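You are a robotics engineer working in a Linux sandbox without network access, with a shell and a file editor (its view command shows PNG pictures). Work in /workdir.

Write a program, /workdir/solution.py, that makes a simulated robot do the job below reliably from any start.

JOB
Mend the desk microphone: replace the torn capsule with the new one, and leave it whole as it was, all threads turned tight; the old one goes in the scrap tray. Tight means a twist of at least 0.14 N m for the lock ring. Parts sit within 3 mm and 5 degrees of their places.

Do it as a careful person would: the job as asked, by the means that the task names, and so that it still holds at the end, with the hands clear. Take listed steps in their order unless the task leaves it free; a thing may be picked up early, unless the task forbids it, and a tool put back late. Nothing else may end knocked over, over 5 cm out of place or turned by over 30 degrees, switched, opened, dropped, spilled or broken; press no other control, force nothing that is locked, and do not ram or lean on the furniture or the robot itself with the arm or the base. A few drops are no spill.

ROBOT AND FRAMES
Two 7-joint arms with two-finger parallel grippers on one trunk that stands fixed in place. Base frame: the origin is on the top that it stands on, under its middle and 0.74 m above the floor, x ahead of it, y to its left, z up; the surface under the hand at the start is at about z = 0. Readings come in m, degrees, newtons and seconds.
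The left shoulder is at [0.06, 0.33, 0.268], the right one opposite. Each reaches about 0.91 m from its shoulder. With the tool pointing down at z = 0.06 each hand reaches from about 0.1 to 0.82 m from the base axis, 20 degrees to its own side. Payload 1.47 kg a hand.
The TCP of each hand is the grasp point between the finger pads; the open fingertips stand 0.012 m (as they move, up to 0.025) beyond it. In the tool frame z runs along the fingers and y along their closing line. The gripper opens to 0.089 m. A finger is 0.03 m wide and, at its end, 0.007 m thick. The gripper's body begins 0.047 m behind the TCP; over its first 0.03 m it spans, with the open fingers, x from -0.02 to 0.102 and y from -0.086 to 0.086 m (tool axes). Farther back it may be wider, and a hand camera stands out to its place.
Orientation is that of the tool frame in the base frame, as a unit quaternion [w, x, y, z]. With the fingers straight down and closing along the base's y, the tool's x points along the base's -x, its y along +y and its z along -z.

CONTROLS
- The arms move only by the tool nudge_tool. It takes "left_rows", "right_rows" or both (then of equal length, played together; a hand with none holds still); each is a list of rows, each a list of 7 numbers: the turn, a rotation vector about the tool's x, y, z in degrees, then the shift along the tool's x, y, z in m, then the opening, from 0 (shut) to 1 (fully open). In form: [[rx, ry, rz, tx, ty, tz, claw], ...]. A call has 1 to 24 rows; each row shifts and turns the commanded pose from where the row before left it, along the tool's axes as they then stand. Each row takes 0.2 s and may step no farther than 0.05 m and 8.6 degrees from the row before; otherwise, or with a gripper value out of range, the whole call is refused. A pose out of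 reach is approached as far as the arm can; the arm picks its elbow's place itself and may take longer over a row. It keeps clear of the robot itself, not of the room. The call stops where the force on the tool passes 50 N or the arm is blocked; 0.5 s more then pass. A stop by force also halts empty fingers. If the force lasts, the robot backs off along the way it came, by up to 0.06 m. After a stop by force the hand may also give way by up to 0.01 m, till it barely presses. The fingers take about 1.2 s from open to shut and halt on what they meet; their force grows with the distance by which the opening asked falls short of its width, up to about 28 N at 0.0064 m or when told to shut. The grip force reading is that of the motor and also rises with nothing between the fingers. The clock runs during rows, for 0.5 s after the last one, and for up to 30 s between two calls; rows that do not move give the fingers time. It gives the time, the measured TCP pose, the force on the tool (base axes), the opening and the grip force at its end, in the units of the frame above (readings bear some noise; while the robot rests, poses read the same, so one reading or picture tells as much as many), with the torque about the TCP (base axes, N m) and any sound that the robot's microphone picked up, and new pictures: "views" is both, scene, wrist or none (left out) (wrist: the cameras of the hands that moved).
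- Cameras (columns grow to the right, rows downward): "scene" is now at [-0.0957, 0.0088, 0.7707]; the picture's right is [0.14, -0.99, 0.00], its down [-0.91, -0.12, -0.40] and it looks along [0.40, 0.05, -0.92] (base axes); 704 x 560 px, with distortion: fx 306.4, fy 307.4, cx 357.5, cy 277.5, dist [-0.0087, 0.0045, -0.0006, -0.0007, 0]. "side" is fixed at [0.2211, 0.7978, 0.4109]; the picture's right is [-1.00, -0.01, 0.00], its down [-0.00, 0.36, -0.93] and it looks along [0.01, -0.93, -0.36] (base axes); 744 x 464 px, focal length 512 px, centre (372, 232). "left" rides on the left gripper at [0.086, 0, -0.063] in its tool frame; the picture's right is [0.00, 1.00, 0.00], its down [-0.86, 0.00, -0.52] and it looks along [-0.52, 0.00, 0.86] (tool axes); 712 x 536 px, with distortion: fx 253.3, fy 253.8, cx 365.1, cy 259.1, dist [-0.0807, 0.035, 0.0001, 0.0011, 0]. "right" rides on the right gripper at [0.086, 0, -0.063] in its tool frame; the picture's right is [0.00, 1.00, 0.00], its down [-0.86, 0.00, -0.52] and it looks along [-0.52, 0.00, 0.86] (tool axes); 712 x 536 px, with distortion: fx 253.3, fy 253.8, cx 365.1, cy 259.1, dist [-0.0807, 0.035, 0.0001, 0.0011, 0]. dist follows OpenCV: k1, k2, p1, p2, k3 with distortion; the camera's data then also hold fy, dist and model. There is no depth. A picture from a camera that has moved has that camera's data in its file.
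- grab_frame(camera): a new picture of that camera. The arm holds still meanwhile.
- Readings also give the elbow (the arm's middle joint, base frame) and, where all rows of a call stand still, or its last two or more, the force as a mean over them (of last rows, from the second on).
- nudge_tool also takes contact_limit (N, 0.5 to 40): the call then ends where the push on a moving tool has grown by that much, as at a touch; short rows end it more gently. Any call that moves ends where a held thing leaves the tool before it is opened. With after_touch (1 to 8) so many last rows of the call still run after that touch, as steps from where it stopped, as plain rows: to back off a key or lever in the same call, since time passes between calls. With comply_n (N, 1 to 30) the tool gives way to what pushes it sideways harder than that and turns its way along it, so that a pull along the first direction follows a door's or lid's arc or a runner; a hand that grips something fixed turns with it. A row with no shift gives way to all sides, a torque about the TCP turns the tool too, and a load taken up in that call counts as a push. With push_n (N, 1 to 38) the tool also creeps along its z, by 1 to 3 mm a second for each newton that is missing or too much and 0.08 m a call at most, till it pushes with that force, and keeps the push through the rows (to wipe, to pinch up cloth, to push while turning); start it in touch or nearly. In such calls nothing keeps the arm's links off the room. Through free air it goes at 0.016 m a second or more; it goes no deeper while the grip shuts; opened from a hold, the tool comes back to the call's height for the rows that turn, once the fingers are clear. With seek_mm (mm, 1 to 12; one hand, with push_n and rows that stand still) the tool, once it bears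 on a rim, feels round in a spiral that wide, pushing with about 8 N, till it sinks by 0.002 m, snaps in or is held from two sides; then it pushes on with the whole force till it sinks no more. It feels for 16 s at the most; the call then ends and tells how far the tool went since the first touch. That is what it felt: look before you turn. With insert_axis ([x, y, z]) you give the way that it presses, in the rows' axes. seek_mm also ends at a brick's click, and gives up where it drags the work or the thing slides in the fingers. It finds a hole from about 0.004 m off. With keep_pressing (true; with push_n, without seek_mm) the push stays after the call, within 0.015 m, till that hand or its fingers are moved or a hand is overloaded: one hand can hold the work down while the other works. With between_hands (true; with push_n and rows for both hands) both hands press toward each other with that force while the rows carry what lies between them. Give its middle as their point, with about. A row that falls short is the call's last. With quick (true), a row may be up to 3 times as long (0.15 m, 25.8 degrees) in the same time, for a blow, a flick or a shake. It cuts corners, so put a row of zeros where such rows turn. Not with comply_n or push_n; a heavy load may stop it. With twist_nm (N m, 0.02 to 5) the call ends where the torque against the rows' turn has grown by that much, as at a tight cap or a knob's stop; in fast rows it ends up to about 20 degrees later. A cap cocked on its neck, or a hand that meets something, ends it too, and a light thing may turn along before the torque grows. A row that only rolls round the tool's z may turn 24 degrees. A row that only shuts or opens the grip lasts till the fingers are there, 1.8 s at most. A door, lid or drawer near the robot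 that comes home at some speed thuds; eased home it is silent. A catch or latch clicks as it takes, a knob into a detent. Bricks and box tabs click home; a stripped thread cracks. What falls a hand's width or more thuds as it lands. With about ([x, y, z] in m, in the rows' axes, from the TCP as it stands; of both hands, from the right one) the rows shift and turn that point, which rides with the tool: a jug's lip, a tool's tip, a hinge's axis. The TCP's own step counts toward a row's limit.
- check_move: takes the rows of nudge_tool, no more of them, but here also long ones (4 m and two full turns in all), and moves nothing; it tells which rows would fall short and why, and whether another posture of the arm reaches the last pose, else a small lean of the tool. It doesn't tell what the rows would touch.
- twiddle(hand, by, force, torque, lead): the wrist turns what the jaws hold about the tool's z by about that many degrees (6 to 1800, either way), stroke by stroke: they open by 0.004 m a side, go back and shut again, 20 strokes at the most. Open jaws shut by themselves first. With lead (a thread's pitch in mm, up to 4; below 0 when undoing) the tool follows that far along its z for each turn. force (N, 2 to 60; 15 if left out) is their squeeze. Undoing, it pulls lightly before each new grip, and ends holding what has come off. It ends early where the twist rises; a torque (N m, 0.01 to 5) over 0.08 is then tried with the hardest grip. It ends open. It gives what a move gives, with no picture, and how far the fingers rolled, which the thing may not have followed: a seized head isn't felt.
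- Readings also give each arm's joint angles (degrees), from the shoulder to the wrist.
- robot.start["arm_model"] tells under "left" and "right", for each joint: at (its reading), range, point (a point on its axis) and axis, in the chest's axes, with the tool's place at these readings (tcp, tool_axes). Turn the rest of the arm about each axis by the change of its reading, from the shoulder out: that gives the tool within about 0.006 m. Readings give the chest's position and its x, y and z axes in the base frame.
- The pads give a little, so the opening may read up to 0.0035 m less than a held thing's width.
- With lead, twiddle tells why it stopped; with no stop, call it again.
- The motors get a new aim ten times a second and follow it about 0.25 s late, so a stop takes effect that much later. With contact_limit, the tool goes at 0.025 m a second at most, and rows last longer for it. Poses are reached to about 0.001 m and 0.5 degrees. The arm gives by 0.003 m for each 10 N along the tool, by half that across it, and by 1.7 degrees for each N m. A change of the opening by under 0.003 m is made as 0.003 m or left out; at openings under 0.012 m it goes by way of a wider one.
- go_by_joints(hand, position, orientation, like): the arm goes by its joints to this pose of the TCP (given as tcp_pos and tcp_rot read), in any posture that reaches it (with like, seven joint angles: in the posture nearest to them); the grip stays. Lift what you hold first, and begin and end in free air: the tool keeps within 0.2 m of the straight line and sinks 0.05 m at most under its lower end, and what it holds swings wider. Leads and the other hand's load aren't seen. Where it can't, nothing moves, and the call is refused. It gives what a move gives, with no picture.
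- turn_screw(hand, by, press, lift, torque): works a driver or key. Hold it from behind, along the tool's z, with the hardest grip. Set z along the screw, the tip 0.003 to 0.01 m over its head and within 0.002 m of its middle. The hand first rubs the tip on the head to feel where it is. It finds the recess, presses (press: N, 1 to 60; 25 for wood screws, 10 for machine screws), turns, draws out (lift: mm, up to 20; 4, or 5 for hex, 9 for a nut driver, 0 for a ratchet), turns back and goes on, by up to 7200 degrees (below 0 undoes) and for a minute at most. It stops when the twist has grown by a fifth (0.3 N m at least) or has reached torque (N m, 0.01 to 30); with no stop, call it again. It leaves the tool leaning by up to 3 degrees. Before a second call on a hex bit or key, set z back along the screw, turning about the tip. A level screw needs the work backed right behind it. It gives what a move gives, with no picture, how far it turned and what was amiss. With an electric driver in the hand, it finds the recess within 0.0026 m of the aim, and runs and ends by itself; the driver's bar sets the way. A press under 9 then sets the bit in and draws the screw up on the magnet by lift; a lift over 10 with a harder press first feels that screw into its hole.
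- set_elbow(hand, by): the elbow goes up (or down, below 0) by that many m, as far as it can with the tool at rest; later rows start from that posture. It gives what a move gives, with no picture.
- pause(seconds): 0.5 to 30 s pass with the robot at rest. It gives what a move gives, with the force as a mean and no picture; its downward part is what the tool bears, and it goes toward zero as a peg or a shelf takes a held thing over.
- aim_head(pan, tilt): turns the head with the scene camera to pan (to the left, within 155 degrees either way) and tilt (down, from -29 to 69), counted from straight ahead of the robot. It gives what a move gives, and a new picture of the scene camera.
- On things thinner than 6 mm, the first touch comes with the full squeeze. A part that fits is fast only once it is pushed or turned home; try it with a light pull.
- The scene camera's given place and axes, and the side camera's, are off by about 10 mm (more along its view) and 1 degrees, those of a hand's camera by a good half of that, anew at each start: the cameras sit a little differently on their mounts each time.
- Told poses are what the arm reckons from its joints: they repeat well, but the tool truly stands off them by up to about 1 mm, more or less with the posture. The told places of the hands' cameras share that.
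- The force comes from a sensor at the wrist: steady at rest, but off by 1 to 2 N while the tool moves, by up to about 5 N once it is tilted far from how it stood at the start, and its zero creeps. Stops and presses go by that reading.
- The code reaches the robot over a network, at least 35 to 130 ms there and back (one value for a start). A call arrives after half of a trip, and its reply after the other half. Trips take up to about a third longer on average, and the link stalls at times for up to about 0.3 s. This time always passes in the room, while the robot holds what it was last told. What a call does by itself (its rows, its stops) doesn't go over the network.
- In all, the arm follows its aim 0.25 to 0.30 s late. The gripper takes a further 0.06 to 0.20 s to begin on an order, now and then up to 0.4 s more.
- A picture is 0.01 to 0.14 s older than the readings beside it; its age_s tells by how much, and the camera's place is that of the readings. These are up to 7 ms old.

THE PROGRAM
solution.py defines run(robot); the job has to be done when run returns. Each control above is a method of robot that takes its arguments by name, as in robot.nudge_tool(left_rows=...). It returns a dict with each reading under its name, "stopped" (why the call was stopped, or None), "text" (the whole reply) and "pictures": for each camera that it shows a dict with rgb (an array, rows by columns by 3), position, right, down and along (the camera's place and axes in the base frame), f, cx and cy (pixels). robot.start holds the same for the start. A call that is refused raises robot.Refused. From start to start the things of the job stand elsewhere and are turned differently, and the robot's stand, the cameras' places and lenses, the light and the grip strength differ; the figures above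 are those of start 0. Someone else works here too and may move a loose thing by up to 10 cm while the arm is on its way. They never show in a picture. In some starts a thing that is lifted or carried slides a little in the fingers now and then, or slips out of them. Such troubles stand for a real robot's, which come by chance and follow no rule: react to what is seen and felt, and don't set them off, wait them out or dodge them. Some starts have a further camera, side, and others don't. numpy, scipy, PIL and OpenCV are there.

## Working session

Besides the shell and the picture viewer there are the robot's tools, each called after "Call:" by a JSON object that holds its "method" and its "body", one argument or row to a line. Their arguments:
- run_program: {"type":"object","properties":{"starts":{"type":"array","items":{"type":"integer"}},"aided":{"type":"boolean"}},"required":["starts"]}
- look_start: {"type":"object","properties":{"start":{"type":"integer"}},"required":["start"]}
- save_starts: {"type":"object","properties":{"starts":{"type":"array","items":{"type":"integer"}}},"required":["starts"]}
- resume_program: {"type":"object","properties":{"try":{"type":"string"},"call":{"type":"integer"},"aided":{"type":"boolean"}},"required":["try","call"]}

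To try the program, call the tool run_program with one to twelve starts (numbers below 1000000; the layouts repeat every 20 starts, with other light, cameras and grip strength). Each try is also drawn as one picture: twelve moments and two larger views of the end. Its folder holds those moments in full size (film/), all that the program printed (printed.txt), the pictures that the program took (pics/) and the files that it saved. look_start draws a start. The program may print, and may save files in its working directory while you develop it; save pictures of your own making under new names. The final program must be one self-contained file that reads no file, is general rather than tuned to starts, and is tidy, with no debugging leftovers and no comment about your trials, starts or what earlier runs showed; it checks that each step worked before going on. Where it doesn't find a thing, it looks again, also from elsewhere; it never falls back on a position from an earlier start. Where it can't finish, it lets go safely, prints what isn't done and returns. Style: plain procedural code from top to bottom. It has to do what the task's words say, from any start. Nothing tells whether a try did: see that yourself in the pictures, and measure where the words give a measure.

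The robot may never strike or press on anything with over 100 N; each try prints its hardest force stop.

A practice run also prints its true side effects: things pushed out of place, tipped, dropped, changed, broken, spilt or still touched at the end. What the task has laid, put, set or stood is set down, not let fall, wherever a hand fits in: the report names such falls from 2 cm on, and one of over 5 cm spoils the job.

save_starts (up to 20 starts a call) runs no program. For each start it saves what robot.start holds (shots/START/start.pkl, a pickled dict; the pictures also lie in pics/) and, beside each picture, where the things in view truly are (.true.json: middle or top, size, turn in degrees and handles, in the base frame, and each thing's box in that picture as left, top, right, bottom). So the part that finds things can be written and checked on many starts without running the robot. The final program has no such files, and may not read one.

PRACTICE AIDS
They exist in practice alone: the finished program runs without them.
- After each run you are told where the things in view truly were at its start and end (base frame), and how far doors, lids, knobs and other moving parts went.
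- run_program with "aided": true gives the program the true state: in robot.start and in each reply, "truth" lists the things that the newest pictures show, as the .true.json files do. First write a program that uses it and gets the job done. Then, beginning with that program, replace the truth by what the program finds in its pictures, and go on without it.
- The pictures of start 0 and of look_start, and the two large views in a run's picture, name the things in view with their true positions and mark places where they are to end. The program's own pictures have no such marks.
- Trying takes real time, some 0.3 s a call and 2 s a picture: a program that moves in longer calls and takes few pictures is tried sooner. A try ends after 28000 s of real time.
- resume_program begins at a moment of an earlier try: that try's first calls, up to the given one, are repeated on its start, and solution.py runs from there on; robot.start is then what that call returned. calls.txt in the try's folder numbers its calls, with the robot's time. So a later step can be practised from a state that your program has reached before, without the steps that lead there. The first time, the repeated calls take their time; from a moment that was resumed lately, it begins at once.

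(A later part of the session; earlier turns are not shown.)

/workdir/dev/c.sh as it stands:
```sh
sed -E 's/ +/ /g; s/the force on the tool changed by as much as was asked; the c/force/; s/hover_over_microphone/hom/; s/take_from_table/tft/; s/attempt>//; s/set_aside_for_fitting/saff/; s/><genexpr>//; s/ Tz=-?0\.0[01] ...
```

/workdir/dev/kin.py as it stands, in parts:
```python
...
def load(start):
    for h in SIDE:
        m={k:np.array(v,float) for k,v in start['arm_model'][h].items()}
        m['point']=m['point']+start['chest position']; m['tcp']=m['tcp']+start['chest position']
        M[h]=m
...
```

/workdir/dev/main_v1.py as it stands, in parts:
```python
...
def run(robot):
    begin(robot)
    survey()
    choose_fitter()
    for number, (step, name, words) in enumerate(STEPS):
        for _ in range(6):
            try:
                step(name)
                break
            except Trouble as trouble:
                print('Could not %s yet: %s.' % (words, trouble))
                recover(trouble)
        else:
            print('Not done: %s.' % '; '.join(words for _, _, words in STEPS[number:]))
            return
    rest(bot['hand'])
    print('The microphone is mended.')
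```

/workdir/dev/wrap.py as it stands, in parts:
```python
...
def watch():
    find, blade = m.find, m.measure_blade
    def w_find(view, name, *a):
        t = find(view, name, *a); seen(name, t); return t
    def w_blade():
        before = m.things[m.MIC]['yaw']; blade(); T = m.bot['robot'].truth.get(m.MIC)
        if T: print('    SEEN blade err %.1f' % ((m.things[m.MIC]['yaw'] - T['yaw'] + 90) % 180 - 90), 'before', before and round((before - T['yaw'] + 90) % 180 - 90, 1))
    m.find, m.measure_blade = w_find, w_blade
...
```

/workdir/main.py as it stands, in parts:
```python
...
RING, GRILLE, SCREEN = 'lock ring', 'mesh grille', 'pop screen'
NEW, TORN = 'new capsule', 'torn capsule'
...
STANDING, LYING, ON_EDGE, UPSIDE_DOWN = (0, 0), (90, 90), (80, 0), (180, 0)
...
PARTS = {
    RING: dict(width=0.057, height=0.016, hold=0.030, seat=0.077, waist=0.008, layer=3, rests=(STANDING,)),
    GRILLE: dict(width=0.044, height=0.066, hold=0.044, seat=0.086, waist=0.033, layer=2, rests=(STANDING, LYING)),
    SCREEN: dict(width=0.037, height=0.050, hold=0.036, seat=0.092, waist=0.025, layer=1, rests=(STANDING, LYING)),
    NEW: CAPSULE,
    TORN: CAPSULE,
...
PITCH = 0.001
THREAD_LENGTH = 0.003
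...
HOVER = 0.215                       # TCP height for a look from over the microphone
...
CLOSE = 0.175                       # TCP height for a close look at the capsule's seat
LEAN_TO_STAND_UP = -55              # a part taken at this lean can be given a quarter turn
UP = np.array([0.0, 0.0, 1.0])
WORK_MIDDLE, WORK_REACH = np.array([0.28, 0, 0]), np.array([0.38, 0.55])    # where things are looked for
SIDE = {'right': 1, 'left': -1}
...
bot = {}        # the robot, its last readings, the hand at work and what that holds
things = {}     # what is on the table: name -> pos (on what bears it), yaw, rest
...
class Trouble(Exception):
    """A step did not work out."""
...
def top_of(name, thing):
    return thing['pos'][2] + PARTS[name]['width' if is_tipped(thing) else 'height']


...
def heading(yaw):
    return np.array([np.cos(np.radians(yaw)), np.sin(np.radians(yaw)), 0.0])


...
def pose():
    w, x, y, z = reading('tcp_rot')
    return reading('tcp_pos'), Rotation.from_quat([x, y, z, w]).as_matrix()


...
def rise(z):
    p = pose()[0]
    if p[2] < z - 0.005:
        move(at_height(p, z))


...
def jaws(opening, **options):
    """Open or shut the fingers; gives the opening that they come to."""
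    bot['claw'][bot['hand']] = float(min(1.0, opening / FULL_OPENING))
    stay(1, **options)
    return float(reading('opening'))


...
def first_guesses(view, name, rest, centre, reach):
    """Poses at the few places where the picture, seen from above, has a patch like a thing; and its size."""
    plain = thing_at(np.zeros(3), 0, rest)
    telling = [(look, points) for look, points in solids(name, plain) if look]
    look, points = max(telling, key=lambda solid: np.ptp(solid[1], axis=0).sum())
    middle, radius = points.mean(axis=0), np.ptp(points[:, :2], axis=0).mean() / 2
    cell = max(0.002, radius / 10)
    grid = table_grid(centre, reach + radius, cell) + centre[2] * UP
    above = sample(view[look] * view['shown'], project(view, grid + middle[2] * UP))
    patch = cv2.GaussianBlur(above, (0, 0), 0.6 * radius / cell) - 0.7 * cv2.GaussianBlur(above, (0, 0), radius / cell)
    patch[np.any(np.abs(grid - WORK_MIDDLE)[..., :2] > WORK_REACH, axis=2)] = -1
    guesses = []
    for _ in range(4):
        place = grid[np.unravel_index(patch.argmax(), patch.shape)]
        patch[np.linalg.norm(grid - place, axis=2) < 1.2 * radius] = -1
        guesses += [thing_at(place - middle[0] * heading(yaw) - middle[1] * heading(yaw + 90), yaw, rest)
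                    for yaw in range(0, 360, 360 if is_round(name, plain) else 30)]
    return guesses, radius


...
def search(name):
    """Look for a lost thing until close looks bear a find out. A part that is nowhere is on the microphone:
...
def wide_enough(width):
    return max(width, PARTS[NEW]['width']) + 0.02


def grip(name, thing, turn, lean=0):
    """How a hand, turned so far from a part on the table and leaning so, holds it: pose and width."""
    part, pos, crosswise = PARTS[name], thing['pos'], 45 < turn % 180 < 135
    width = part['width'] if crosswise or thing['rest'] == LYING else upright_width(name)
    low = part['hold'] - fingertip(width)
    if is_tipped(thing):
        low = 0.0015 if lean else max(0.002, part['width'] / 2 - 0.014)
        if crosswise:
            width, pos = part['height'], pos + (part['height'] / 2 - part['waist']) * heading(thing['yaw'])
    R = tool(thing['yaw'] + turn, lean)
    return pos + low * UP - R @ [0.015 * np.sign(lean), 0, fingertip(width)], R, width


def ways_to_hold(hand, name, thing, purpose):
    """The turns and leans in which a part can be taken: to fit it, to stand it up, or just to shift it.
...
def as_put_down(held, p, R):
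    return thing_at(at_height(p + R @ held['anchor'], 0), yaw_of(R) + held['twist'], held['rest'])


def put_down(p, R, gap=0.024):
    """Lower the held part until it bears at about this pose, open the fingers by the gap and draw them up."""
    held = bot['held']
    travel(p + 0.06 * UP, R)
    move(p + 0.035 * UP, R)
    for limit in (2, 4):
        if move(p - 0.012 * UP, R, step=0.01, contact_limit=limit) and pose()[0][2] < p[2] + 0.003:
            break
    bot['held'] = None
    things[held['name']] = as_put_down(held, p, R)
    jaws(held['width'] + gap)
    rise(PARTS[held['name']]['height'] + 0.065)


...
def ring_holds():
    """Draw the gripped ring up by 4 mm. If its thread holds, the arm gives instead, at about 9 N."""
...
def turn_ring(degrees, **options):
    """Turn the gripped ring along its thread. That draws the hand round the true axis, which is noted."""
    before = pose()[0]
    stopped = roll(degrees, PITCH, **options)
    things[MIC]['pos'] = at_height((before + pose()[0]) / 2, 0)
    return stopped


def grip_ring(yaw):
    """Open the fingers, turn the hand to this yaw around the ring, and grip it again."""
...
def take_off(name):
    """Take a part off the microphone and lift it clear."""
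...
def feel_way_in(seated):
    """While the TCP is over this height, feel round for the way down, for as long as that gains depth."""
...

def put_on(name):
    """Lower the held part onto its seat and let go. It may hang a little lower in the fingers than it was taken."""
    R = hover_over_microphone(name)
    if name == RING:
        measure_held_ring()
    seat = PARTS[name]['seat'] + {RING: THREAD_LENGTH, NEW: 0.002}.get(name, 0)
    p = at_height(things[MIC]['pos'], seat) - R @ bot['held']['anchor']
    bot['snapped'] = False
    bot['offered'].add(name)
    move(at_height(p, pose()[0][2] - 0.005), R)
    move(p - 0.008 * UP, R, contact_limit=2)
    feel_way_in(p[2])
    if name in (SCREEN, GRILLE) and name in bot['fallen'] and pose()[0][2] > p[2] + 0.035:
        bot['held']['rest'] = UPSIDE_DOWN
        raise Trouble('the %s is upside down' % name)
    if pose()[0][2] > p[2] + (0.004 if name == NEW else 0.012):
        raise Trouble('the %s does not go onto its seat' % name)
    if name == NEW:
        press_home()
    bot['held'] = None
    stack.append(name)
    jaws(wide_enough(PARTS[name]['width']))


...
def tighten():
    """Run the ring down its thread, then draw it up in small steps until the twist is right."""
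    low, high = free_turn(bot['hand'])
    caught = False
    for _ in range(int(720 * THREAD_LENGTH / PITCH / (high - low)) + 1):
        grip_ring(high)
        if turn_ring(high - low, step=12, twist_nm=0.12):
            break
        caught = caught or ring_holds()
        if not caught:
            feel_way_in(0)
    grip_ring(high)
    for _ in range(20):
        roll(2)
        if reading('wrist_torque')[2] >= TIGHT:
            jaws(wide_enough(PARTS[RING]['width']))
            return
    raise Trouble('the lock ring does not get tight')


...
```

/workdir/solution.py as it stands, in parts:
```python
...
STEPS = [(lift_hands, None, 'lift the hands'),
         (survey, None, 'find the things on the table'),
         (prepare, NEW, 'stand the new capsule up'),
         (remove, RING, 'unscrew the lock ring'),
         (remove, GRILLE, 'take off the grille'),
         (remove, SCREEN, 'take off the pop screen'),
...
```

View /tmp/m415.png

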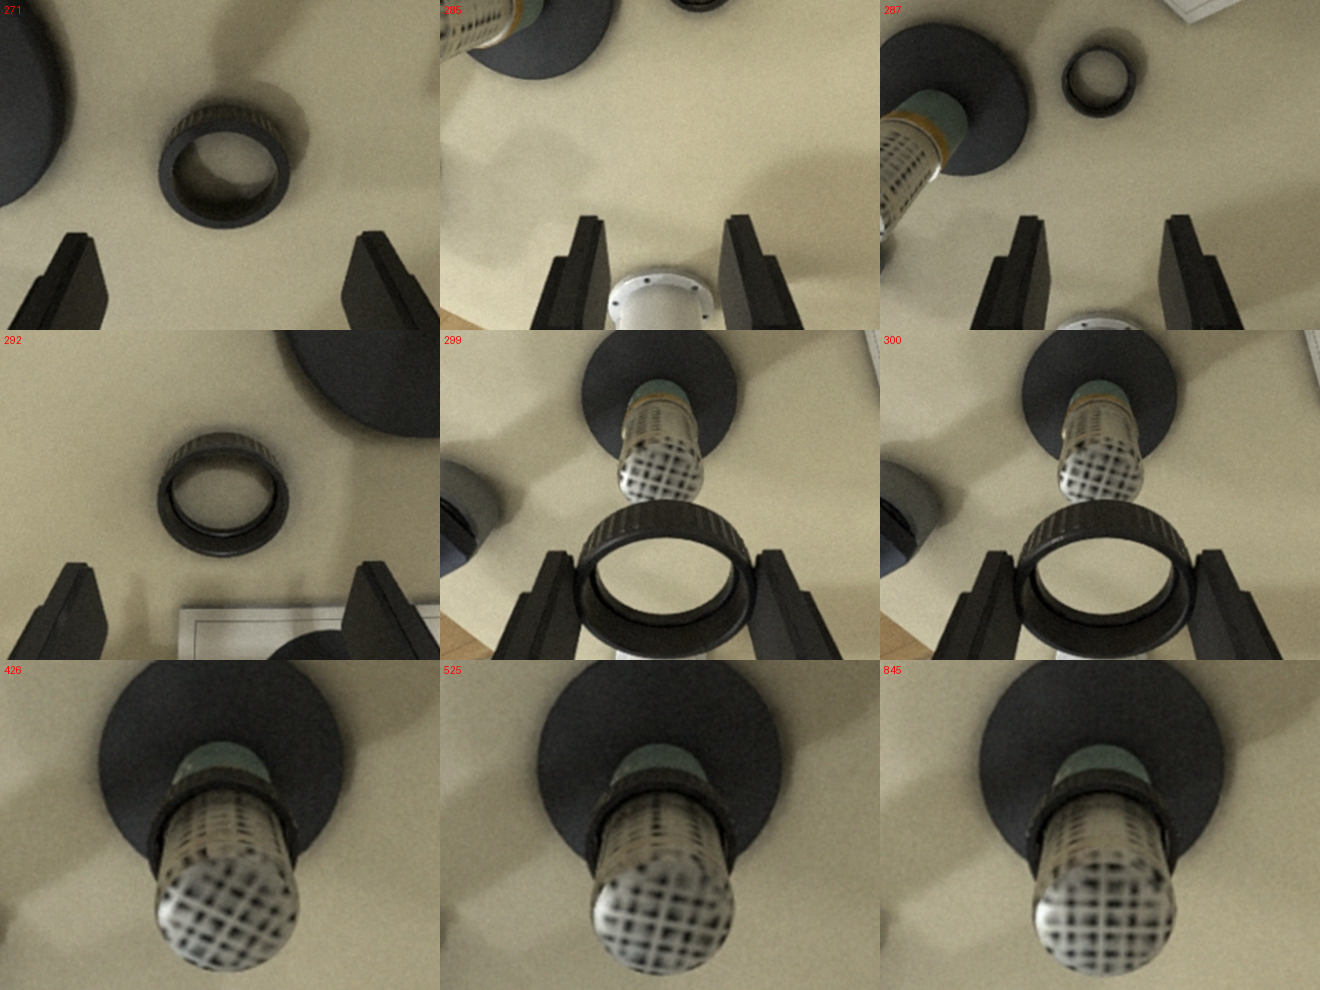

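```bash
cd /workdir
python3 - <<'EOF'
import glob, re, collections
rows = []
for f in sorted(glob.glob('runs/0[345]*/log.txt')):
    L = open(f).read().split('\n')
    for i, l in enumerate(L):
        if 'put_on>move contact_limit=2' in l and re.search(r'op=0\.05[5-7]', l):
            zs = [float(re.search(r'p=\[(.*?)\]', l).group(1).split()[2])]
            j = i + 1
            while 'feel_way_in' in L[j]:
                zs.append(float(re.search(r'p=\[(.*?)\]', L[j]).group(1).split()[2])); j += 1
            k = j; feel = 0
            while k < len(L) and 'Could not' not in L[k] and 'END' not in L[k]:
                feel += 'tighten>feel_way_in' in L[k]; k += 1
            rows.append((f.split('/')[1], zs, feel))
print(len(rows))
print('first', sorted(collections.Counter(round(z[0], 3) for _, z, _ in rows).items()))
print('last', sorted(collections.Counter(round(z[-1], 3) for _, z, _ in rows).items()))
for r in rows:
    if any(.1125 < z < .14 for z in r[1]) or r[2]: print(r)
EOF
cat dev/reg2.py
```

```text
132
first [(0.109, 5), (0.11, 19), (0.111, 3), (0.112, 1), (0.113, 1), (0.114, 6), (0.115, 21), (0.116, 10), (0.117, 13), (0.118, 5), (0.119, 1), (0.12, 1), (0.126, 1), (0.127, 2), (0.134, 1), (0.136, 1), (0.139, 1), (0.14, 1), (0.164, 8), (0.165, 22), (0.166, 2), (0.167, 4), (0.177, 2), (0.178, 1)]
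last [(0.105, 1), (0.107, 4), (0.108, 13), (0.109, 44), (0.11, 49), (0.111, 7), (0.112, 3), (0.113, 2), (0.142, 1), (0.146, 1), (0.157, 2), (0.158, 2), (0.159, 1), (0.162, 2)]
('030_start40', [0.1155, 0.1092], 0)
('030_start41', [0.1144, 0.1087], 0)
('031_start42', [0.1175, 0.1092], 0)
('031_start43', [0.1153, 0.1098], 0)
('031_start44', [0.116, 0.1117], 0)
('031_start49', [0.1168, 0.1094], 0)
('031_start72', [0.1391, 0.1095], 0)
('036_start59', [0.1168, 0.1113], 0)
('036_start61', [0.1143, 0.1085], 0)
('036_start64', [0.1263, 0.1086], 0)
('037_start71', [0.1202, 0.1109], 0)
('037_start74', [0.1357, 0.1102], 0)
('037_start77', [0.1152, 0.109], 0)
('037_start79', [0.1145, 0.1084], 0)
('038_start120', [0.1154, 0.1089], 0)
('038_start122', [0.1169, 0.1091], 0)
('038_start124', [0.1149, 0.1084], 0)
('038_start125', [0.1645, 0.1594, 0.1318, 0.1221, 0.113], 0)
('038_start127', [0.1168, 0.1094], 0)
('038_start129', [0.1152, 0.1098], 0)
('038_start130', [0.1139, 0.1089], 0)
('039_start134', [0.1149, 0.1089], 0)
('039_start135', [0.1149, 0.1088], 0)
('039_start137', [0.1172, 0.1079], 0)
('039_start140', [0.1179, 0.11], 0)
('039_start141', [0.1133, 0.1093], 0)
('039_start143', [0.1156, 0.1097], 0)
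('040_start144', [0.1667, 0.1603, 0.1206, 0.1126], 0)
('040_start145', [0.1167, 0.1091], 0)
('040_start153', [0.1163, 0.1087], 0)
('040_start155', [0.1343, 0.1098], 0)
('041_start156', [0.1645, 0.1177, 0.1117, 0.1098], 0)
('041_start158', [0.1193, 0.1115], 0)
('041_start159', [0.1151, 0.1096], 0)
('041_start161', [0.1149, 0.109], 0)
('041_start162', [0.1271, 0.1098], 0)
('041_start171', [0.1155, 0.1089], 0)
('042_start167', [0.1652, 0.1582, 0.121, 0.1085], 0)
('042_start168', [0.1652, 0.1213, 0.117, 0.1075], 0)
('042_start169', [0.1153, 0.1099], 0)
('042_start170', [0.1138, 0.1092], 0)
('042_start173', [0.127, 0.1094], 0)
('042_start176', [0.1785, 0.1626, 0.1139, 0.1087], 0)
('042_start177', [0.1153, 0.1099], 0)
('042_start179', [0.1146, 0.1084], 0)
('043_start180', [0.1635, 0.1325, 0.1164, 0.1085], 0)
('043_start181', [0.1176, 0.1081], 0)
('043_start182', [0.1146, 0.1089], 0)
('043_start183', [0.1649, 0.1598, 0.1577, 0.115, 0.107], 0)
('043_start184', [0.1177, 0.1088], 0)
('043_start185', [0.1147, 0.1083], 0)
('043_start186', [0.1171, 0.1096], 0)
('043_start187', [0.115, 0.1098], 0)
('043_start188', [0.1142, 0.1071], 0)
('043_start189', [0.1164, 0.1087], 0)
('043_start192', [0.1173, 0.1078], 0)
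('044_start194', [0.1152, 0.1091], 0)
('044_start204', [0.1173, 0.1093], 0)
('044_start206', [0.117, 0.1093], 0)
('044_start207', [0.1173, 0.1089], 0)
('044_start208', [0.1152, 0.1055], 0)
('044_start214', [0.1146, 0.1088], 0)
('044_start219', [0.1144, 0.1094], 0)
('044_start228', [0.1638, 0.1188, 0.1147, 0.1084], 0)
('049_start202', [0.1175, 0.1092], 0)
('049_start203', [0.1163, 0.1076], 0)
('049_start211', [0.1157, 0.1098], 0)
('049_start215', [0.1152, 0.1095], 0)
('049_start216', [0.1157, 0.1096], 0)
('049_start288', [0.1177, 0.1068], 0)
('051_start205', [0.1149, 0.1095], 0)
('051_start321', [0.1156, 0.1099], 0)
('051_start326', [0.1178, 0.109], 0)
"""Offline regression of the whole find() on saved hand pictures: prints only the misses. usage: reg2.py RUN..."""
import sys,glob; sys.path.insert(0,'/workdir/dev'); import reg; from reg import *
def one(a):
    run=a[0]; L=[]
    for name in m.PARTS:
        for d in cases(run,name,1):
            view=setup(d,name); T=d['T'][name]; t=m.find(view,name,m.things[name]['pos'],.12); z=d['reply'][d['cam']+'_tcp_pos'][2]
            head='%s %s %-11s z%.2f t%3.0f c%.3f'%(run[5:8]+'_'+run.split('start')[1],d['file'].split('/')[-1][:3],name,z,T['tilt'],T['centre'][2])
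            if t is None: L.append((1,head+' unseen')); continue
            e,dy,same=wrap.error(name,t,T); e=np.linalg.norm(e)
            L.append((not same or e>6 or abs(dy)>13,head+' %s z%.3f e%.0f y%.0f s%.2f'%(wrap.WORD[t['rest']],t['pos'][2],e,dy,t['score'])))
    return L
reg.one=one
R=collect(None,1,sys.argv[1:]); print('\n'.join(l for b,l in R if b)); print(sum(b for b,_ in R),'of',len(R))
```

```bash
cd /workdir && python3 - <<'EOF'
s = open('main.py').read()
def sub(a, b):
    global s
    assert s.count(a) == 1, (s.count(a), a)
    s = s.replace(a, b)
sub("layer=3, rests=(STANDING,)),", "layer=3, rests=(STANDING, LYING)),")
sub("""LEAN_TO_STAND_UP = -55              # a part taken at this lean can be given a quarter turn
""", """LEAN_TO_STAND_UP = -55              # a part taken at this lean can be given a quarter turn
FINGER_ROOM = 0.02                  # taken so far from its foot, it then stands before the fingers touch the table
""")
sub("""            width, pos = part['height'], pos + (part['height'] / 2 - part['waist']) * heading(thing['yaw'])
""", """            width, pos = part['height'], pos + (part['height'] / 2 - part['waist']) * heading(thing['yaw'])
        elif lean == LEAN_TO_STAND_UP:
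            pos = pos + max(0, FINGER_ROOM - part['waist']) * heading(thing['yaw'])
    elif lean:
        low = min(low, part['waist'] - 0.006)
""")
sub("""    things[held['name']] = as_put_down(held, p, R)
    jaws(held['width'] + gap)
    rise(PARTS[held['name']]['height'] + 0.065)
""", """    thing = things[held['name']] = as_put_down(held, p, R)
    jaws(held['width'] + gap)
    rise(top_of(held['name'], thing) + 0.065)
""")
sub("""    for _ in range(4):
        height = pose()[0][2]
""", """    for _ in range(6):
        height = pose()[0][2]
""")
sub('''def put_on(name):
''', '''def is_upside_down(name, too_high):
    """Whether a part stops as far over its seat as it would the wrong way up: the ring on its inner lip,
    the grille or the pop screen on its closed end."""
    if name == RING:
        return 0.005 < too_high < 0.012
    return name in (SCREEN, GRILLE) and name in bot['fallen'] and too_high > 0.035


def put_on(name):
''')
sub("""    if name in (SCREEN, GRILLE) and name in bot['fallen'] and pose()[0][2] > p[2] + 0.035:
        bot['held']['rest'] = UPSIDE_DOWN
        raise Trouble('the %s is upside down' % name)
    if pose()[0][2] > p[2] + (0.004 if name == NEW else 0.012):
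""", """    too_high = pose()[0][2] - p[2]
    if is_upside_down(name, too_high):
        bot['held']['rest'] = UPSIDE_DOWN
        raise Trouble('the %s is upside down' % name)
    if too_high > (0.004 if name == NEW else 0.012):
""")
sub("""    for _ in range(int(720 * THREAD_LENGTH / PITCH / (high - low)) + 1):
        grip_ring(high)
        if turn_ring(high - low, step=12, twist_nm=0.12):
            break
        caught = caught or ring_holds()
        if not caught:
            feel_way_in(0)
""", """    for turned in np.arange(0, 720 * THREAD_LENGTH / PITCH, high - low):
        grip_ring(high)
        if turn_ring(high - low, step=12, twist_nm=0.12):
            break
        caught = caught or ring_holds()
        if not caught and turned > 360:
            jaws(wide_enough(PARTS[RING]['width']))
            rise(HOVER)
            take_off(RING)
            raise Trouble('the lock ring does not catch its thread')
        if not caught:
            feel_way_in(0)
""")
open('main.py', 'w').write(s)
EOF
awk 'length > 120 {print FILENAME": "FNR": "length}' main.py
sed -i "s/t\['score'\]/t.get('score',0)/" dev/reg2.py; cat dev/reg.py | head -60; python3 dev/mock.py 0 8
```

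```text
"""Offline regression of find() on saved hand pictures. usage: reg.py NAME every RUN..."""
import sys,glob; sys.path.insert(0,'/workdir/dev'); from vis import *
from multiprocessing import Pool
def cases(run,name,every=1):
    out=[];k=0
    for d in data.load(run):
        if d['cam']=='scene' or d['cam'] not in d.get('mounts',{}): continue
        t=d['T'].get(name)
        if not t or (d['held'] and d['held']['name']==name) or t['centre'][2]>.06: continue
        p=np.array(d['reply'][d['cam']+'_tcp_pos'])
        if np.linalg.norm((p-t['centre'])[:2])>.08: continue
        k+=1
        if t['tilt']>10 and not (name in m.CAPSULES and t['centre'][2]<.009) or k%every==0: out.append(d)
    return out
def setup(d,name):
    state(d); m.bot['mounts']=d['mounts']; t=d['T'][name]
    m.things[name]=wrap.from_truth(name,t); m.things[name]['pos']=m.things[name]['pos']+np.r_[np.random.uniform(-.01,.01,2),0]
    return m.take_view(d['cam'])
def one(a):
    run,name,every=a; L=[]
    for d in cases(run,name,every):
        view=setup(d,name); T=d['T'][name]
        v=dict(view,shown=m.others_hidden(view,name,0))
        fits=[m.best_fit(v,name,rest,m.things[name]['pos'],.12) for rest in m.PARTS[name]['rests']]
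        z=d['reply'][d['cam']+'_tcp_pos'][2]
        L.append(dict(run=run[5:],file=d['file'],z=z,T=T,fits=fits,errs=[wrap.error(name,f[0],T) for f in fits],true=wrap.from_truth(name,T)['rest']))
    return L
def collect(name,every,runs):
    runs=[r for p in runs for r in sorted(glob.glob(f'runs/{p}*'))]
    with Pool(2) as P: return [x for L in P.map(one,[(r,name,every) for r in runs],1) for x in L]
if __name__=='__main__':
    name=getattr(m,sys.argv[1]); R=collect(name,int(sys.argv[2]),sys.argv[3:]); pickle.dump(R,open(f'/tmp/reg_{sys.argv[1]}.pkl','wb'))
    for x in R:
        print(x['run'][:3]+x['run'][-3:],x['file'].split('/')[-1][:3],'z%.2f'%x['z'],'t%3.0f'%x['T']['tilt'],' | '.join('%5.1f %.2f e%4.1f y%3.0f'%(f[1][0],f[1][1],np.linalg.norm(e[0]),e[1]) for f,e in zip(x['fits'],x['errs'])))
0 The microphone is mended.
END calls 274 clock 409 cpu 7
8 The microphone is mended.
END calls 384 clock 539 cpu 9
```

```bash
cd /workdir && time python3 dev/reg.py RING 1 051 049 044 043 039 > /tmp/ring_reg.txt; wc -l /tmp/ring_reg.txt; python3 - <<'EOF'
import pickle, numpy as np
R = pickle.load(open('/tmp/reg_RING.pkl', 'rb'))
ratio = []
for x in R:
    s = [f[1][0] * f[1][1] ** 2 for f in x['fits']]
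    ratio.append((s[1] / max(s[0], 1e-9), x['run'], x['file'].split('/')[-1], round(x['z'], 2), x['T']['tilt'], [np.round(f[1], 2) for f in x['fits']]))
ratio.sort(key=lambda r: -r[0])
for r in ratio[:12]: print('%.2f' % r[0], *r[1:])
print(np.percentile([r[0] for r in ratio], [10, 50, 90]))
EOF
```

```text
103 /tmp/ring_reg.txt
0.37 051_start326 287_right.png 0.22 0 [array([46.1 ,  0.27]), array([24.51,  0.23])]
0.27 043_start185 259_right.png 0.08 0 [array([95.55,  0.32]), array([67.9,  0.2])]
0.27 051_start321 284_right.png 0.08 0 [array([83.61,  0.28]), array([58.48,  0.17])]
0.25 044_start248 413_right.png 0.08 0 [array([53.38,  0.19]), array([35.74,  0.11])]
0.23 051_start326 290_right.png 0.08 0 [array([95.33,  0.34]), array([62.24,  0.2 ])]
0.21 039_start141 379_right.png 0.08 0 [array([96.84,  0.33]), array([61.86,  0.19])]
0.21 051_start326 260_right.png 0.08 0 [array([92.22,  0.33]), array([58.95,  0.19])]
0.21 051_start325 262_right.png 0.08 0 [array([89.46,  0.3 ]), array([56.27,  0.17])]
0.20 051_start345 256_right.png 0.08 0 [array([88.05,  0.28]), array([55.13,  0.16])]
0.20 043_start190 302_left.png 0.08 0 [array([102.79,   0.33]), array([66.2 ,  0.18])]
0.20 051_start320 255_right.png 0.08 0 [array([102.45,   0.33]), array([65.13,  0.18])]
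0.20 051_start205 260_right.png 0.08 0 [array([88.67,  0.3 ]), array([55.46,  0.17])]
[0.05935675 0.13861326 0.20114149]
real	0m40.182s
user	1m6.717s
sys	0m2.491s
```

```bash
cd /workdir && cat > dev/sol_flip.py <<'EOF'
import sys; sys.path.insert(0,'/workdir/dev'); import wrap
m = wrap.m
def mark(_):
    m.things[m.RING]['rest'] = m.UPSIDE_DOWN
m.STEPS[:] = [m.STEPS[0], m.STEPS[1], m.STEPS[3], (mark, None, 'mark'), m.STEPS[-1]]
wrap.watch(); wrap.LINES = 7; run = wrap.run
EOF
cp dev/sol_flip.py solution.py
```

```text
(no output)
```

Call:
{"method": "run_program", "body": {
  "starts": [420,421,424,428,430,435],
  "aided": true
}}

```text
start 420: the program ran to its end; ended at 258 s after 145 calls; force stops 0; side effects: none; picture: runs/054_start420/film.png
truly, at the start (base frame, m): microphone body middle [0.206, 0.066, 0.053], turned -37.0 degrees; mesh grille middle [0.206, 0.066, 0.119], turned -37.0 degrees; new capsule middle [0.264, -0.273, 0.007], turned -11.0 degrees; lock ring middle [0.206, 0.066, 0.085], turned -37.0 degrees; scrap tray top [0.225, 0.28, 0.003], turned -90.0 degrees; microphone leaflet middle [0.447, 0.067, 0.133], turned -82.0 degrees; scrap tray middle [0.225, 0.28, 0.013], turned -90.0 degrees
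truly, at the end (base frame, m): microphone body middle [0.206, 0.066, 0.053], turned -37.0 degrees; mesh grille middle [0.206, 0.066, 0.119], turned -37.0 degrees; new capsule middle [0.264, -0.273, 0.007], turned -11.0 degrees; lock ring middle [0.206, 0.066, 0.085], turned -138.0 degrees; scrap tray top [0.225, 0.28, 0.003], turned -90.0 degrees
MISSEEN new capsule err 2.0 -1.8 yaw -70.6  score 0.00 truth [0.264, -0.273, 0.007] tilt 92
Could not screw the lock ring tight yet: the lock ring slipped out of the fingers.
The microphone is mended.
END calls 145 clock 258 cpu 6

start 421: the program ran to its end; ended at 378 s after 220 calls; force stops 0; side effects: none; picture: runs/054_start421/film.png
truly, at the start (base frame, m): microphone body middle [0.241, 0.013, 0.053], turned -142.0 degrees; mesh grille middle [0.241, 0.013, 0.119], turned -142.0 degrees; new capsule middle [0.179, -0.162, 0.007], turned -166.0 degrees; lock ring middle [0.241, 0.013, 0.085], turned -142.0 degrees; scrap tray top [0.225, 0.28, 0.003], turned -90.0 degrees; microphone leaflet middle [0.449, 0.048, 0.133], turned -89.0 degrees; scrap tray middle [0.225, 0.28, 0.013], turned -90.0 degrees
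truly, at the end (base frame, m): microphone body middle [0.241, 0.013, 0.053], turned -142.0 degrees; mesh grille middle [0.241, 0.013, 0.119], turned 108.0 degrees; new capsule middle [0.179, -0.162, 0.007], turned -166.0 degrees; lock ring middle [0.241, 0.014, 0.096], turned 108.0 degrees; scrap tray top [0.225, 0.28, 0.003], turned -90.0 degrees
Could not screw the lock ring tight yet: the lock ring is not to be seen.
MISSEEN lock ring err 45.2 260.1 yaw 74.7 lying score 0.00 truth [0.241, 0.014, 0.096] tilt 180
MISSEEN lock ring err 45.1 284.4 yaw 74.0 lying score 0.00 truth [0.241, 0.014, 0.096] tilt 180
MISSEEN lock ring err 42.7 284.6 yaw 70.8 lying score 0.00 truth [0.241, 0.014, 0.096] tilt 180
Could not screw the lock ring tight yet: the lock ring cannot be brought to the hand.
Not done: screw the lock ring tight.
END calls 220 clock 378 cpu 15

start 424: the program ran to its end; ended at 687 s after 389 calls; force stops 0; side effects: none; picture: runs/054_start424/film.png
truly, at the start (base frame, m): microphone body middle [0.196, -0.138, 0.053], turned -103.0 degrees; mesh grille middle [0.196, -0.138, 0.119], turned -103.0 degrees; new capsule middle [0.189, 0.084, 0.007], turned -43.0 degrees; lock ring middle [0.196, -0.138, 0.085], turned -103.0 degrees; scrap tray top [0.275, 0.18, 0.003], turned -90.0 degrees; microphone leaflet middle [0.55, -0.126, 0.133], turned -107.0 degrees; scrap tray middle [0.275, 0.18, 0.013], turned -90.0 degrees
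truly, at the end (base frame, m): microphone body middle [0.196, -0.138, 0.053], turned -103.0 degrees; mesh grille middle [0.197, -0.138, 0.119], turned -5.0 degrees; new capsule middle [0.189, 0.084, 0.007], turned -43.0 degrees; lock ring middle [0.197, -0.138, 0.096], turned 40.0 degrees; scrap tray top [0.275, 0.18, 0.003], turned -90.0 degrees
Could not screw the lock ring tight yet: the lock ring does not catch its thread.
Could not screw the lock ring tight yet: the mesh grille is not on the microphone.
MISSEEN mesh grille err 6.8 0.2 yaw -69.6 lying score 0.00 truth [0.289, -0.239, 0.033] tilt 0
UNSEEN lock ring None truth ([0.197, -0.138, 0.096], 180)
Could not screw the lock ring tight yet: the lock ring is not to be seen.
Not done: screw the lock ring tight.
END calls 389 clock 687 cpu 27

start 428: the program ran to its end; ended at 501 s after 306 calls; force stops 0; side effects: none; picture: runs/054_start428/film.png
truly, at the start (base frame, m): microphone body middle [0.074, 0.164, 0.053], turned -137.0 degrees; mesh grille middle [0.074, 0.164, 0.119], turned -137.0 degrees; new capsule middle [0.136, -0.003, 0.007], turned -58.0 degrees; lock ring middle [0.074, 0.164, 0.085], turned -137.0 degrees; scrap tray top [0.225, 0.43, 0.003], turned -90.0 degrees; scrap tray middle [0.225, 0.43, 0.013], turned -90.0 degrees; microphone leaflet middle [0.471, 0.047, 0.133], turned -99.0 degrees; silica gel box middle [0.295, 0.77, 0.03], turned -99.0 degrees
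truly, at the end (base frame, m): microphone body middle [0.074, 0.164, 0.053], turned -137.0 degrees; mesh grille middle [0.074, 0.165, 0.119], turned -137.0 degrees; new capsule middle [0.136, -0.003, 0.007], turned -58.0 degrees; lock ring middle [0.074, 0.164, 0.085], turned -25.0 degrees; scrap tray top [0.225, 0.43, 0.003], turned -90.0 degrees
Could not screw the lock ring tight yet: the lock ring is upside down.
The microphone is mended.
END calls 306 clock 501 cpu 12

start 430: the program ran to its end; ended at 523 s after 340 calls; force stops 0; side effects: none; picture: runs/054_start430/film.png
truly, at the start (base frame, m): microphone body middle [0.135, -0.147, 0.053], turned -137.0 degrees; mesh grille middle [0.135, -0.147, 0.119], turned -137.0 degrees; new capsule middle [0.288, -0.053, 0.007], turned -36.0 degrees; lock ring middle [0.135, -0.147, 0.085], turned -137.0 degrees; scrap tray top [0.225, 0.23, 0.003], turned -90.0 degrees; microphone leaflet middle [0.46, 0.013, 0.133], turned -81.0 degrees; lint free wipes box middle [0.295, -0.63, 0.03], turned -81.0 degrees
truly, at the end (base frame, m): microphone body middle [0.135, -0.147, 0.053], turned -137.0 degrees; mesh grille middle [0.136, -0.148, 0.119], turned -25.0 degrees; new capsule middle [0.288, -0.053, 0.007], turned -36.0 degrees; lock ring middle [0.136, -0.147, 0.096], turned 110.0 degrees; scrap tray top [0.225, 0.23, 0.003], turned -90.0 degrees
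UNSEEN lock ring None truth ([0.136, -0.147, 0.096], 180)
MISSEEN lock ring err 141.8 388.3 yaw 70.3 lying score 0.00 truth [0.136, -0.147, 0.096] tilt 180
MISSEEN lock ring err 147.3 396.5 yaw 72.3 lying score 0.00 truth [0.136, -0.147, 0.096] tilt 180
UNSEEN lock ring None truth ([0.136, -0.147, 0.096], 180)
Could not screw the lock ring tight yet: the lock ring is not to be seen.
Not done: screw the lock ring tight.
END calls 340 clock 523 cpu 32

start 435: the program ran to its end; ended at 405 s after 225 calls; force stops 0; side effects: none; picture: runs/054_start435/film.png
truly, at the start (base frame, m): microphone body middle [0.241, -0.019, 0.053], turned -143.0 degrees; mesh grille middle [0.241, -0.019, 0.119], turned -143.0 degrees; new capsule middle [0.12, -0.21, 0.007], turned -144.0 degrees; lock ring middle [0.241, -0.019, 0.085], turned -143.0 degrees; scrap tray top [0.225, 0.23, 0.003], turned -90.0 degrees; microphone leaflet middle [0.506, 0.084, 0.133], turned -90.0 degrees; scrap tray middle [0.225, 0.23, 0.013], turned -90.0 degrees
truly, at the end (base frame, m): microphone body middle [0.241, -0.019, 0.053], turned -143.0 degrees; mesh grille middle [0.241, -0.019, 0.119], turned -148.0 degrees; new capsule middle [0.12, -0.21, 0.007], turned -144.0 degrees; lock ring middle [0.241, -0.019, 0.085], turned -131.0 degrees; scrap tray top [0.225, 0.23, 0.003], turned -90.0 degrees
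MISSEEN new capsule err -8.1 21.2 yaw -70.4  score 0.00 truth [0.12, -0.21, 0.007] tilt 92
Could not screw the lock ring tight yet: the lock ring is upside down.
The microphone is mended.
END calls 225 clock 405 cpu 10
```

```bash
cd /workdir; for s in 421 430; do echo "== $s"; n=$(grep -n -m1 'put_on>hom' runs/054_start$s/log.txt | cut -d: -f1); sed -n "$((n+1)),$((n+24))p" runs/054_start$s/log.txt | sh dev/c.sh 150; done
```

```text
== 421
1 [1] r lift_hands>rise>move p=[ 0.3829 -0.0803 0.4198] y=-0 op=0.0887 
2 [5] r lift_hands>swing p=[ 0.294 -0.2213 0.601 ] y=-155 op=0.0887 
3 [6] l lift_hands>rise>move p=[0.3902 0.247 0.4208] y=0 op=0.0887 
4 [9] l lift_hands>swing p=[0.2942 0.2205 0.6011] y=155 op=0.0887 
5 [11] l survey>views_of_the_table>views_from_the_head pan=0 tilt=66 p=[0.2942 0.2206 0.601 ] y=155 op=0.0887 
 SEEN microphone leaflet (array([0.3774, 0.0705, 0. ]), 271, '', 0.0) truth None
 SEEN microphone body err 17.4 14.8 yaw 0.0 score 0.00 truth [0.241, 0.013, 0.053] tilt 0
 SEEN scrap tray err 14.9 20.5 yaw 1.1 score 0.00 truth [0.225, 0.28, 0.003] tilt 0
 SEEN new capsule err 19.2 10.5 yaw -0.8 lying score 0.00 truth [0.179, -0.162, 0.007] tilt 92
7 [14] l use>take_over>raise_arm>swing p=[ 0.1935 -0.038 0.8999] y=110 Tz=-0.02 op=0.0887 
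8 [17] r calibrate>fly_over>travel>swing p=[0.2578 0.028 0.2998] y=121 op=0.0887 
10 [18] r calibrate>fly_over>travel>swing p=[0.2332 0.0206 0.2144] y=121 op=0.0887 
12 [22] r calibrate>fly_over>travel>swing p=[0.2332 0.0212 0.2154] y=-119 op=0.0887 
14 [24] r calibrate>fly_over>travel>swing p=[0.2333 0.0203 0.3 ] y=-119 op=0.0887 
16 [27] r calibrate>fly_over>travel>swing p=[0.2335 0.0207 0.2997] y=1 op=0.0887 
18 [29] r calibrate>fly_over>travel>swing p=[0.2333 0.0207 0.2145] y=1 op=0.0887 
20 [30] r remove>take_off>reach_for>jaws p=[0.2334 0.0208 0.215 ] y=1 op=0.0768 
21 [34] r reach_for>hom>travel>swing p=[0.2419 0.0143 0.2146] y=-118 op=0.0768 
 SEEN microphone body err 0.8 1.5 yaw 0.0 score 0.00 truth [0.241, 0.013, 0.053] tilt 0
23 [35] r remove>take_off>reach_for>move p=[0.2417 0.0149 0.1759] y=-118 op=0.0768 
24 [38] r remove>take_off>reach_for>move contact_limit=4 p=[0.2419 0.014 0.1067] y=-117 op=0.0768 
25 [39] r take_off>unscrew>grip_ring>jaws p=[0.2418 0.0138 0.1067] y=-117 op=0.0768 
26 [41] r take_off>unscrew>grip_ring>roll p=[0.2419 0.0138 0.1066] y=92 op=0.0768 
27 [42] r take_off>unscrew>grip_ring>move p=[0.2418 0.015 0.1085] y=92 op=0.0768 
== 430
1 [1] l lift_hands>rise>move p=[ 0.3196 -0.0244 0.42 ] y=0 op=0.0888 
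2 [4] l lift_hands>swing p=[0.2942 0.2204 0.6005] y=155 op=0.0888 
3 [5] r lift_hands>rise>move p=[ 0.3699 -0.4825 0.4201] y=0 Tz=-0.02 op=0.0888 
4 [8] r lift_hands>swing p=[ 0.2945 -0.2206 0.6009] y=-155 op=0.0888 
5 [10] r survey>views_of_the_table>views_from_the_head pan=0 tilt=66 p=[ 0.2946 -0.2206 0.6007] y=-155 op=0.0888 
 SEEN microphone leaflet (array([ 0.3424, -0.0119, 0. ]), 279, '', 0.0) truth None
 SEEN microphone body err 1.9 4.3 yaw 0.0 score 0.00 truth [0.135, -0.147, 0.053] tilt 0
 SEEN scrap tray err -5.7 -10.3 yaw 1.0 score 0.00 truth [0.225, 0.23, 0.003] tilt 0
MISSEEN new capsule err -17.4 -0.4 yaw 61.8 score 0.00 truth [0.288, -0.053, 0.007] tilt 92
7 [13] r use>take_over>raise_arm>swing p=[0.1941 0.0382 0.9005] y=-110 Tz=-0.05 op=0.0888 
8 [16] l calibrate>fly_over>travel>swing p=[ 0.1364 -0.1428 0.2989] y=-21 op=0.0888 
10 [17] l calibrate>fly_over>travel>swing p=[ 0.1341 -0.142 0.2147] y=-21 op=0.0888 
12 [21] l calibrate>fly_over>travel>swing p=[ 0.134 -0.1416 0.2145] y=99 op=0.0888 
14 [22] l calibrate>fly_over>travel>swing p=[ 0.134 -0.1418 0.2996] y=99 op=0.0888 
16 [26] l calibrate>fly_over>travel>swing p=[ 0.1339 -0.1416 0.2994] y=-141 op=0.0888 
18 [28] l calibrate>fly_over>travel>swing p=[ 0.134 -0.142 0.2143] y=-141 op=0.0888 
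20 [29] l remove>take_off>reach_for>jaws p=[ 0.1341 -0.142 0.2145] y=-141 op=0.0768 
21 [33] l reach_for>hom>travel>swing p=[ 0.1362 -0.1477 0.2153] y=99 op=0.0768 
 SEEN microphone body err 0.9 -0.1 yaw 0.0 score 0.00 truth [0.135, -0.147, 0.053] tilt 0
23 [34] l remove>take_off>reach_for>move p=[ 0.1356 -0.1464 0.1742] y=99 op=0.0768 
24 [37] l remove>take_off>reach_for>move contact_limit=4 p=[ 0.1354 -0.147 0.1072] y=99 op=0.0768 
25 [38] l take_off>unscrew>grip_ring>jaws p=[ 0.1354 -0.1473 0.1076] y=99 op=0.0768 
26 [40] l take_off>unscrew>grip_ring>roll p=[ 0.1357 -0.1475 0.1077] y=-51 op=0.0768 
27 [41] l take_off>unscrew>grip_ring>move p=[ 0.1361 -0.1471 0.1084] y=-51 op=0.0768 
```

```bash
cd /workdir && for s in 424 428 435; do echo "== $s"; n=$(grep -n -m1 'put_on>hom' runs/054_start$s/log.txt | cut -d: -f1); sed -n "$((n+2)),$((n+12))p" runs/054_start$s/log.txt | sh dev/c.sh 150; done; echo == 420; grep -B14 -A5 -m1 'Could not' runs/054_start420/log.txt | sh dev/c.sh 170
```

```text
== 424
2 [5] l lift_hands>swing p=[0.2945 0.2209 0.6012] y=155 op=0.0887 
3 [6] r lift_hands>rise>move p=[ 0.3387 -0.3141 0.4203] y=0 op=0.0887 
4 [10] r lift_hands>swing p=[ 0.2946 -0.2207 0.6009] y=-155 op=0.0887 
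5 [11] r survey>views_of_the_table>views_from_the_head pan=0 tilt=66 p=[ 0.2942 -0.2208 0.601 ] y=-155 op=0.0887 
 SEEN microphone leaflet (array([ 0.4551, -0.0969, 0. ]), 255, '', 0.0) truth None
 SEEN microphone body err -5.1 -1.1 yaw 0.0 score 0.00 truth [0.196, -0.138, 0.053] tilt 0
 SEEN scrap tray err -11.6 3.2 yaw 2.0 score 0.00 truth [0.275, 0.18, 0.003] tilt 0
 SEEN new capsule err -7.8 1.7 yaw 2.3 lying score 0.00 truth [0.189, 0.084, 0.007] tilt 92
7 [14] r use>take_over>raise_arm>swing p=[0.1946 0.0391 0.8987] y=-110 op=0.0887 
8 [17] l calibrate>fly_over>travel>swing p=[ 0.19 -0.1387 0.2997] y=-14 op=0.0887 
10 [18] l calibrate>fly_over>travel>swing p=[ 0.2041 -0.1471 0.2151] y=-14 op=0.0887 
== 428
2 [4] r lift_hands>swing p=[ 0.2943 -0.221 0.6011] y=-155 op=0.0888 
3 [5] l lift_hands>rise>move p=[0.3676 0.4245 0.42 ] y=0 op=0.0888 
4 [9] l lift_hands>swing p=[0.2939 0.2211 0.6006] y=155 op=0.0888 
5 [10] l survey>views_of_the_table>views_from_the_head pan=0 tilt=66 p=[0.294 0.2211 0.6005] y=155 op=0.0888 
 SEEN microphone leaflet (array([0.3924, 0.0686, 0. ]), 261, '', 0.0) truth None
 SEEN microphone body err 13.9 7.1 yaw 0.0 score 0.00 truth [0.074, 0.164, 0.053] tilt 0
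 SEEN scrap tray err 13.1 11.7 yaw 0.2 score 0.00 truth [0.225, 0.43, 0.003] tilt 0
 SEEN new capsule err 15.0 7.3 yaw 2.5 lying score 0.00 truth [0.136, -0.003, 0.007] tilt 92
7 [14] l use>take_over>raise_arm>swing p=[ 0.1937 -0.0383 0.8999] y=110 F=[-0.6, -1.6, 1.7] Tz=0.16 op=0.0888 
8 [17] r calibrate>fly_over>travel>swing p=[0.0872 0.1712 0.2993] y=147 op=0.0888 
10 [18] r calibrate>fly_over>travel>swing p=[0.0809 0.1653 0.2154] y=147 op=0.0888 
== 435
2 [5] l lift_hands>swing p=[0.2945 0.2208 0.6014] y=155 op=0.0888 
3 [6] r lift_hands>rise>move p=[ 0.3987 -0.2345 0.4201] y=-0 op=0.0888 
4 [10] r lift_hands>swing p=[ 0.294 -0.2207 0.6011] y=-155 op=0.0888 
5 [11] r survey>views_of_the_table>views_from_the_head pan=0 tilt=66 p=[ 0.294 -0.2208 0.601 ] y=-155 op=0.0888 
 SEEN microphone leaflet (array([0.4, 0.1, 0. ]), 272, '', 0.0) truth None
 SEEN microphone body err -4.8 13.8 yaw 0.0 score 0.00 truth [0.241, -0.019, 0.053] tilt 0
 SEEN scrap tray err -13.0 11.6 yaw 2.0 score 0.00 truth [0.225, 0.23, 0.003] tilt 0
MISSEEN new capsule err -8.1 21.2 yaw -70.4 score 0.00 truth [0.12, -0.21, 0.007] tilt 92
7 [14] l use>take_over>raise_arm>swing p=[ 0.1934 -0.038 0.8998] y=110 F=[1.7, -1.1, 0.5] Tz=-0.22 op=0.0888 
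8 [17] r calibrate>fly_over>travel>swing p=[ 0.2362 -0.0051 0.3004] y=122 op=0.0888 
10 [19] r calibrate>fly_over>travel>swing p=[ 0.2394 -0.0239 0.2152] y=122 op=0.0888 
== 420
66 [119] r saff>set_aside>put_down>jaws p=[ 0.2606 -0.0604 0.0286] y=-127 op=0.0803 
67 [120] r set_aside>put_down>rise>move p=[ 0.2601 -0.0594 0.0814] y=-127 op=0.0803 
68 [121] r fit>make_ready>tft>jaws p=[ 0.2608 -0.0597 0.0811] y=-127 op=0.0771 
69 [122] r tft>travel>rise>move p=[ 0.2598 -0.0603 0.1402] y=-127 op=0.0771 
70 [124] r make_ready>tft>travel>swing p=[ 0.2598 -0.0602 0.1399] y=-67 op=0.0771 
71 [126] r make_ready>tft>travel>move p=[ 0.2602 -0.06 0.0811] y=-67 op=0.0771 
 SEEN lock ring err 0.3 3.2 yaw 0.0 score 0.00 truth [0.261, -0.06, 0.008] tilt 0
73 [127] r tft>travel>rise>move p=[ 0.2603 -0.0602 0.1401] y=-67 op=0.0771 
74 [130] r make_ready>tft>travel>swing p=[ 0.2651 -0.0653 0.1398] y=-67 Tz=-0.06 op=0.0771 
75 [131] r make_ready>tft>travel>move p=[ 0.2638 -0.0651 0.0968] y=-66 Tz=-0.03 op=0.0771 
76 [132] r fit>make_ready>tft>move p=[ 0.2652 -0.0646 0.042 ] y=-66 Tz=-0.06 op=0.0771 
77 [133] r fit>make_ready>tft>move contact_limit=4 p=[ 0.2654 -0.0653 0.027 ] y=-67 Tz=-0.04 op=0.0771 
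78 [135] r make_ready>tft>close_on>jaws p=[ 0.2654 -0.0653 0.0271] y=-67 Tz=-0.03 op=0.0568 
79 [136] r fit>make_ready>tft>move p=[ 0.2647 -0.0654 0.0766] y=-67 Tz=0.04 op=0.036 STOP the held thing left the tool; the commanded pose is now the 
Could not screw the lock ring tight yet: the lock ring slipped out of the fingers.
80 [138] r draw_back>jaws p=[ 0.2647 -0.0655 0.0765] y=-67 Tz=0.02 op=0.0563 
81 [140] r draw_back>rise>move p=[ 0.2639 -0.066 0.2403] y=-67 op=0.0563 
82 [143] r views_from_the_hand>fly_over>travel>swing p=[ 0.2644 -0.0654 0.2152] y=-128 op=0.0563 
 SEEN lock ring err 1.0 0.7 yaw 0.0 score 0.00 truth [0.268, -0.056, 0.008] tilt 0
84 [144] r bear_out>fly_over>travel>swing p=[ 0.2692 -0.0551 0.2146] y=-127 op=0.0563 
```

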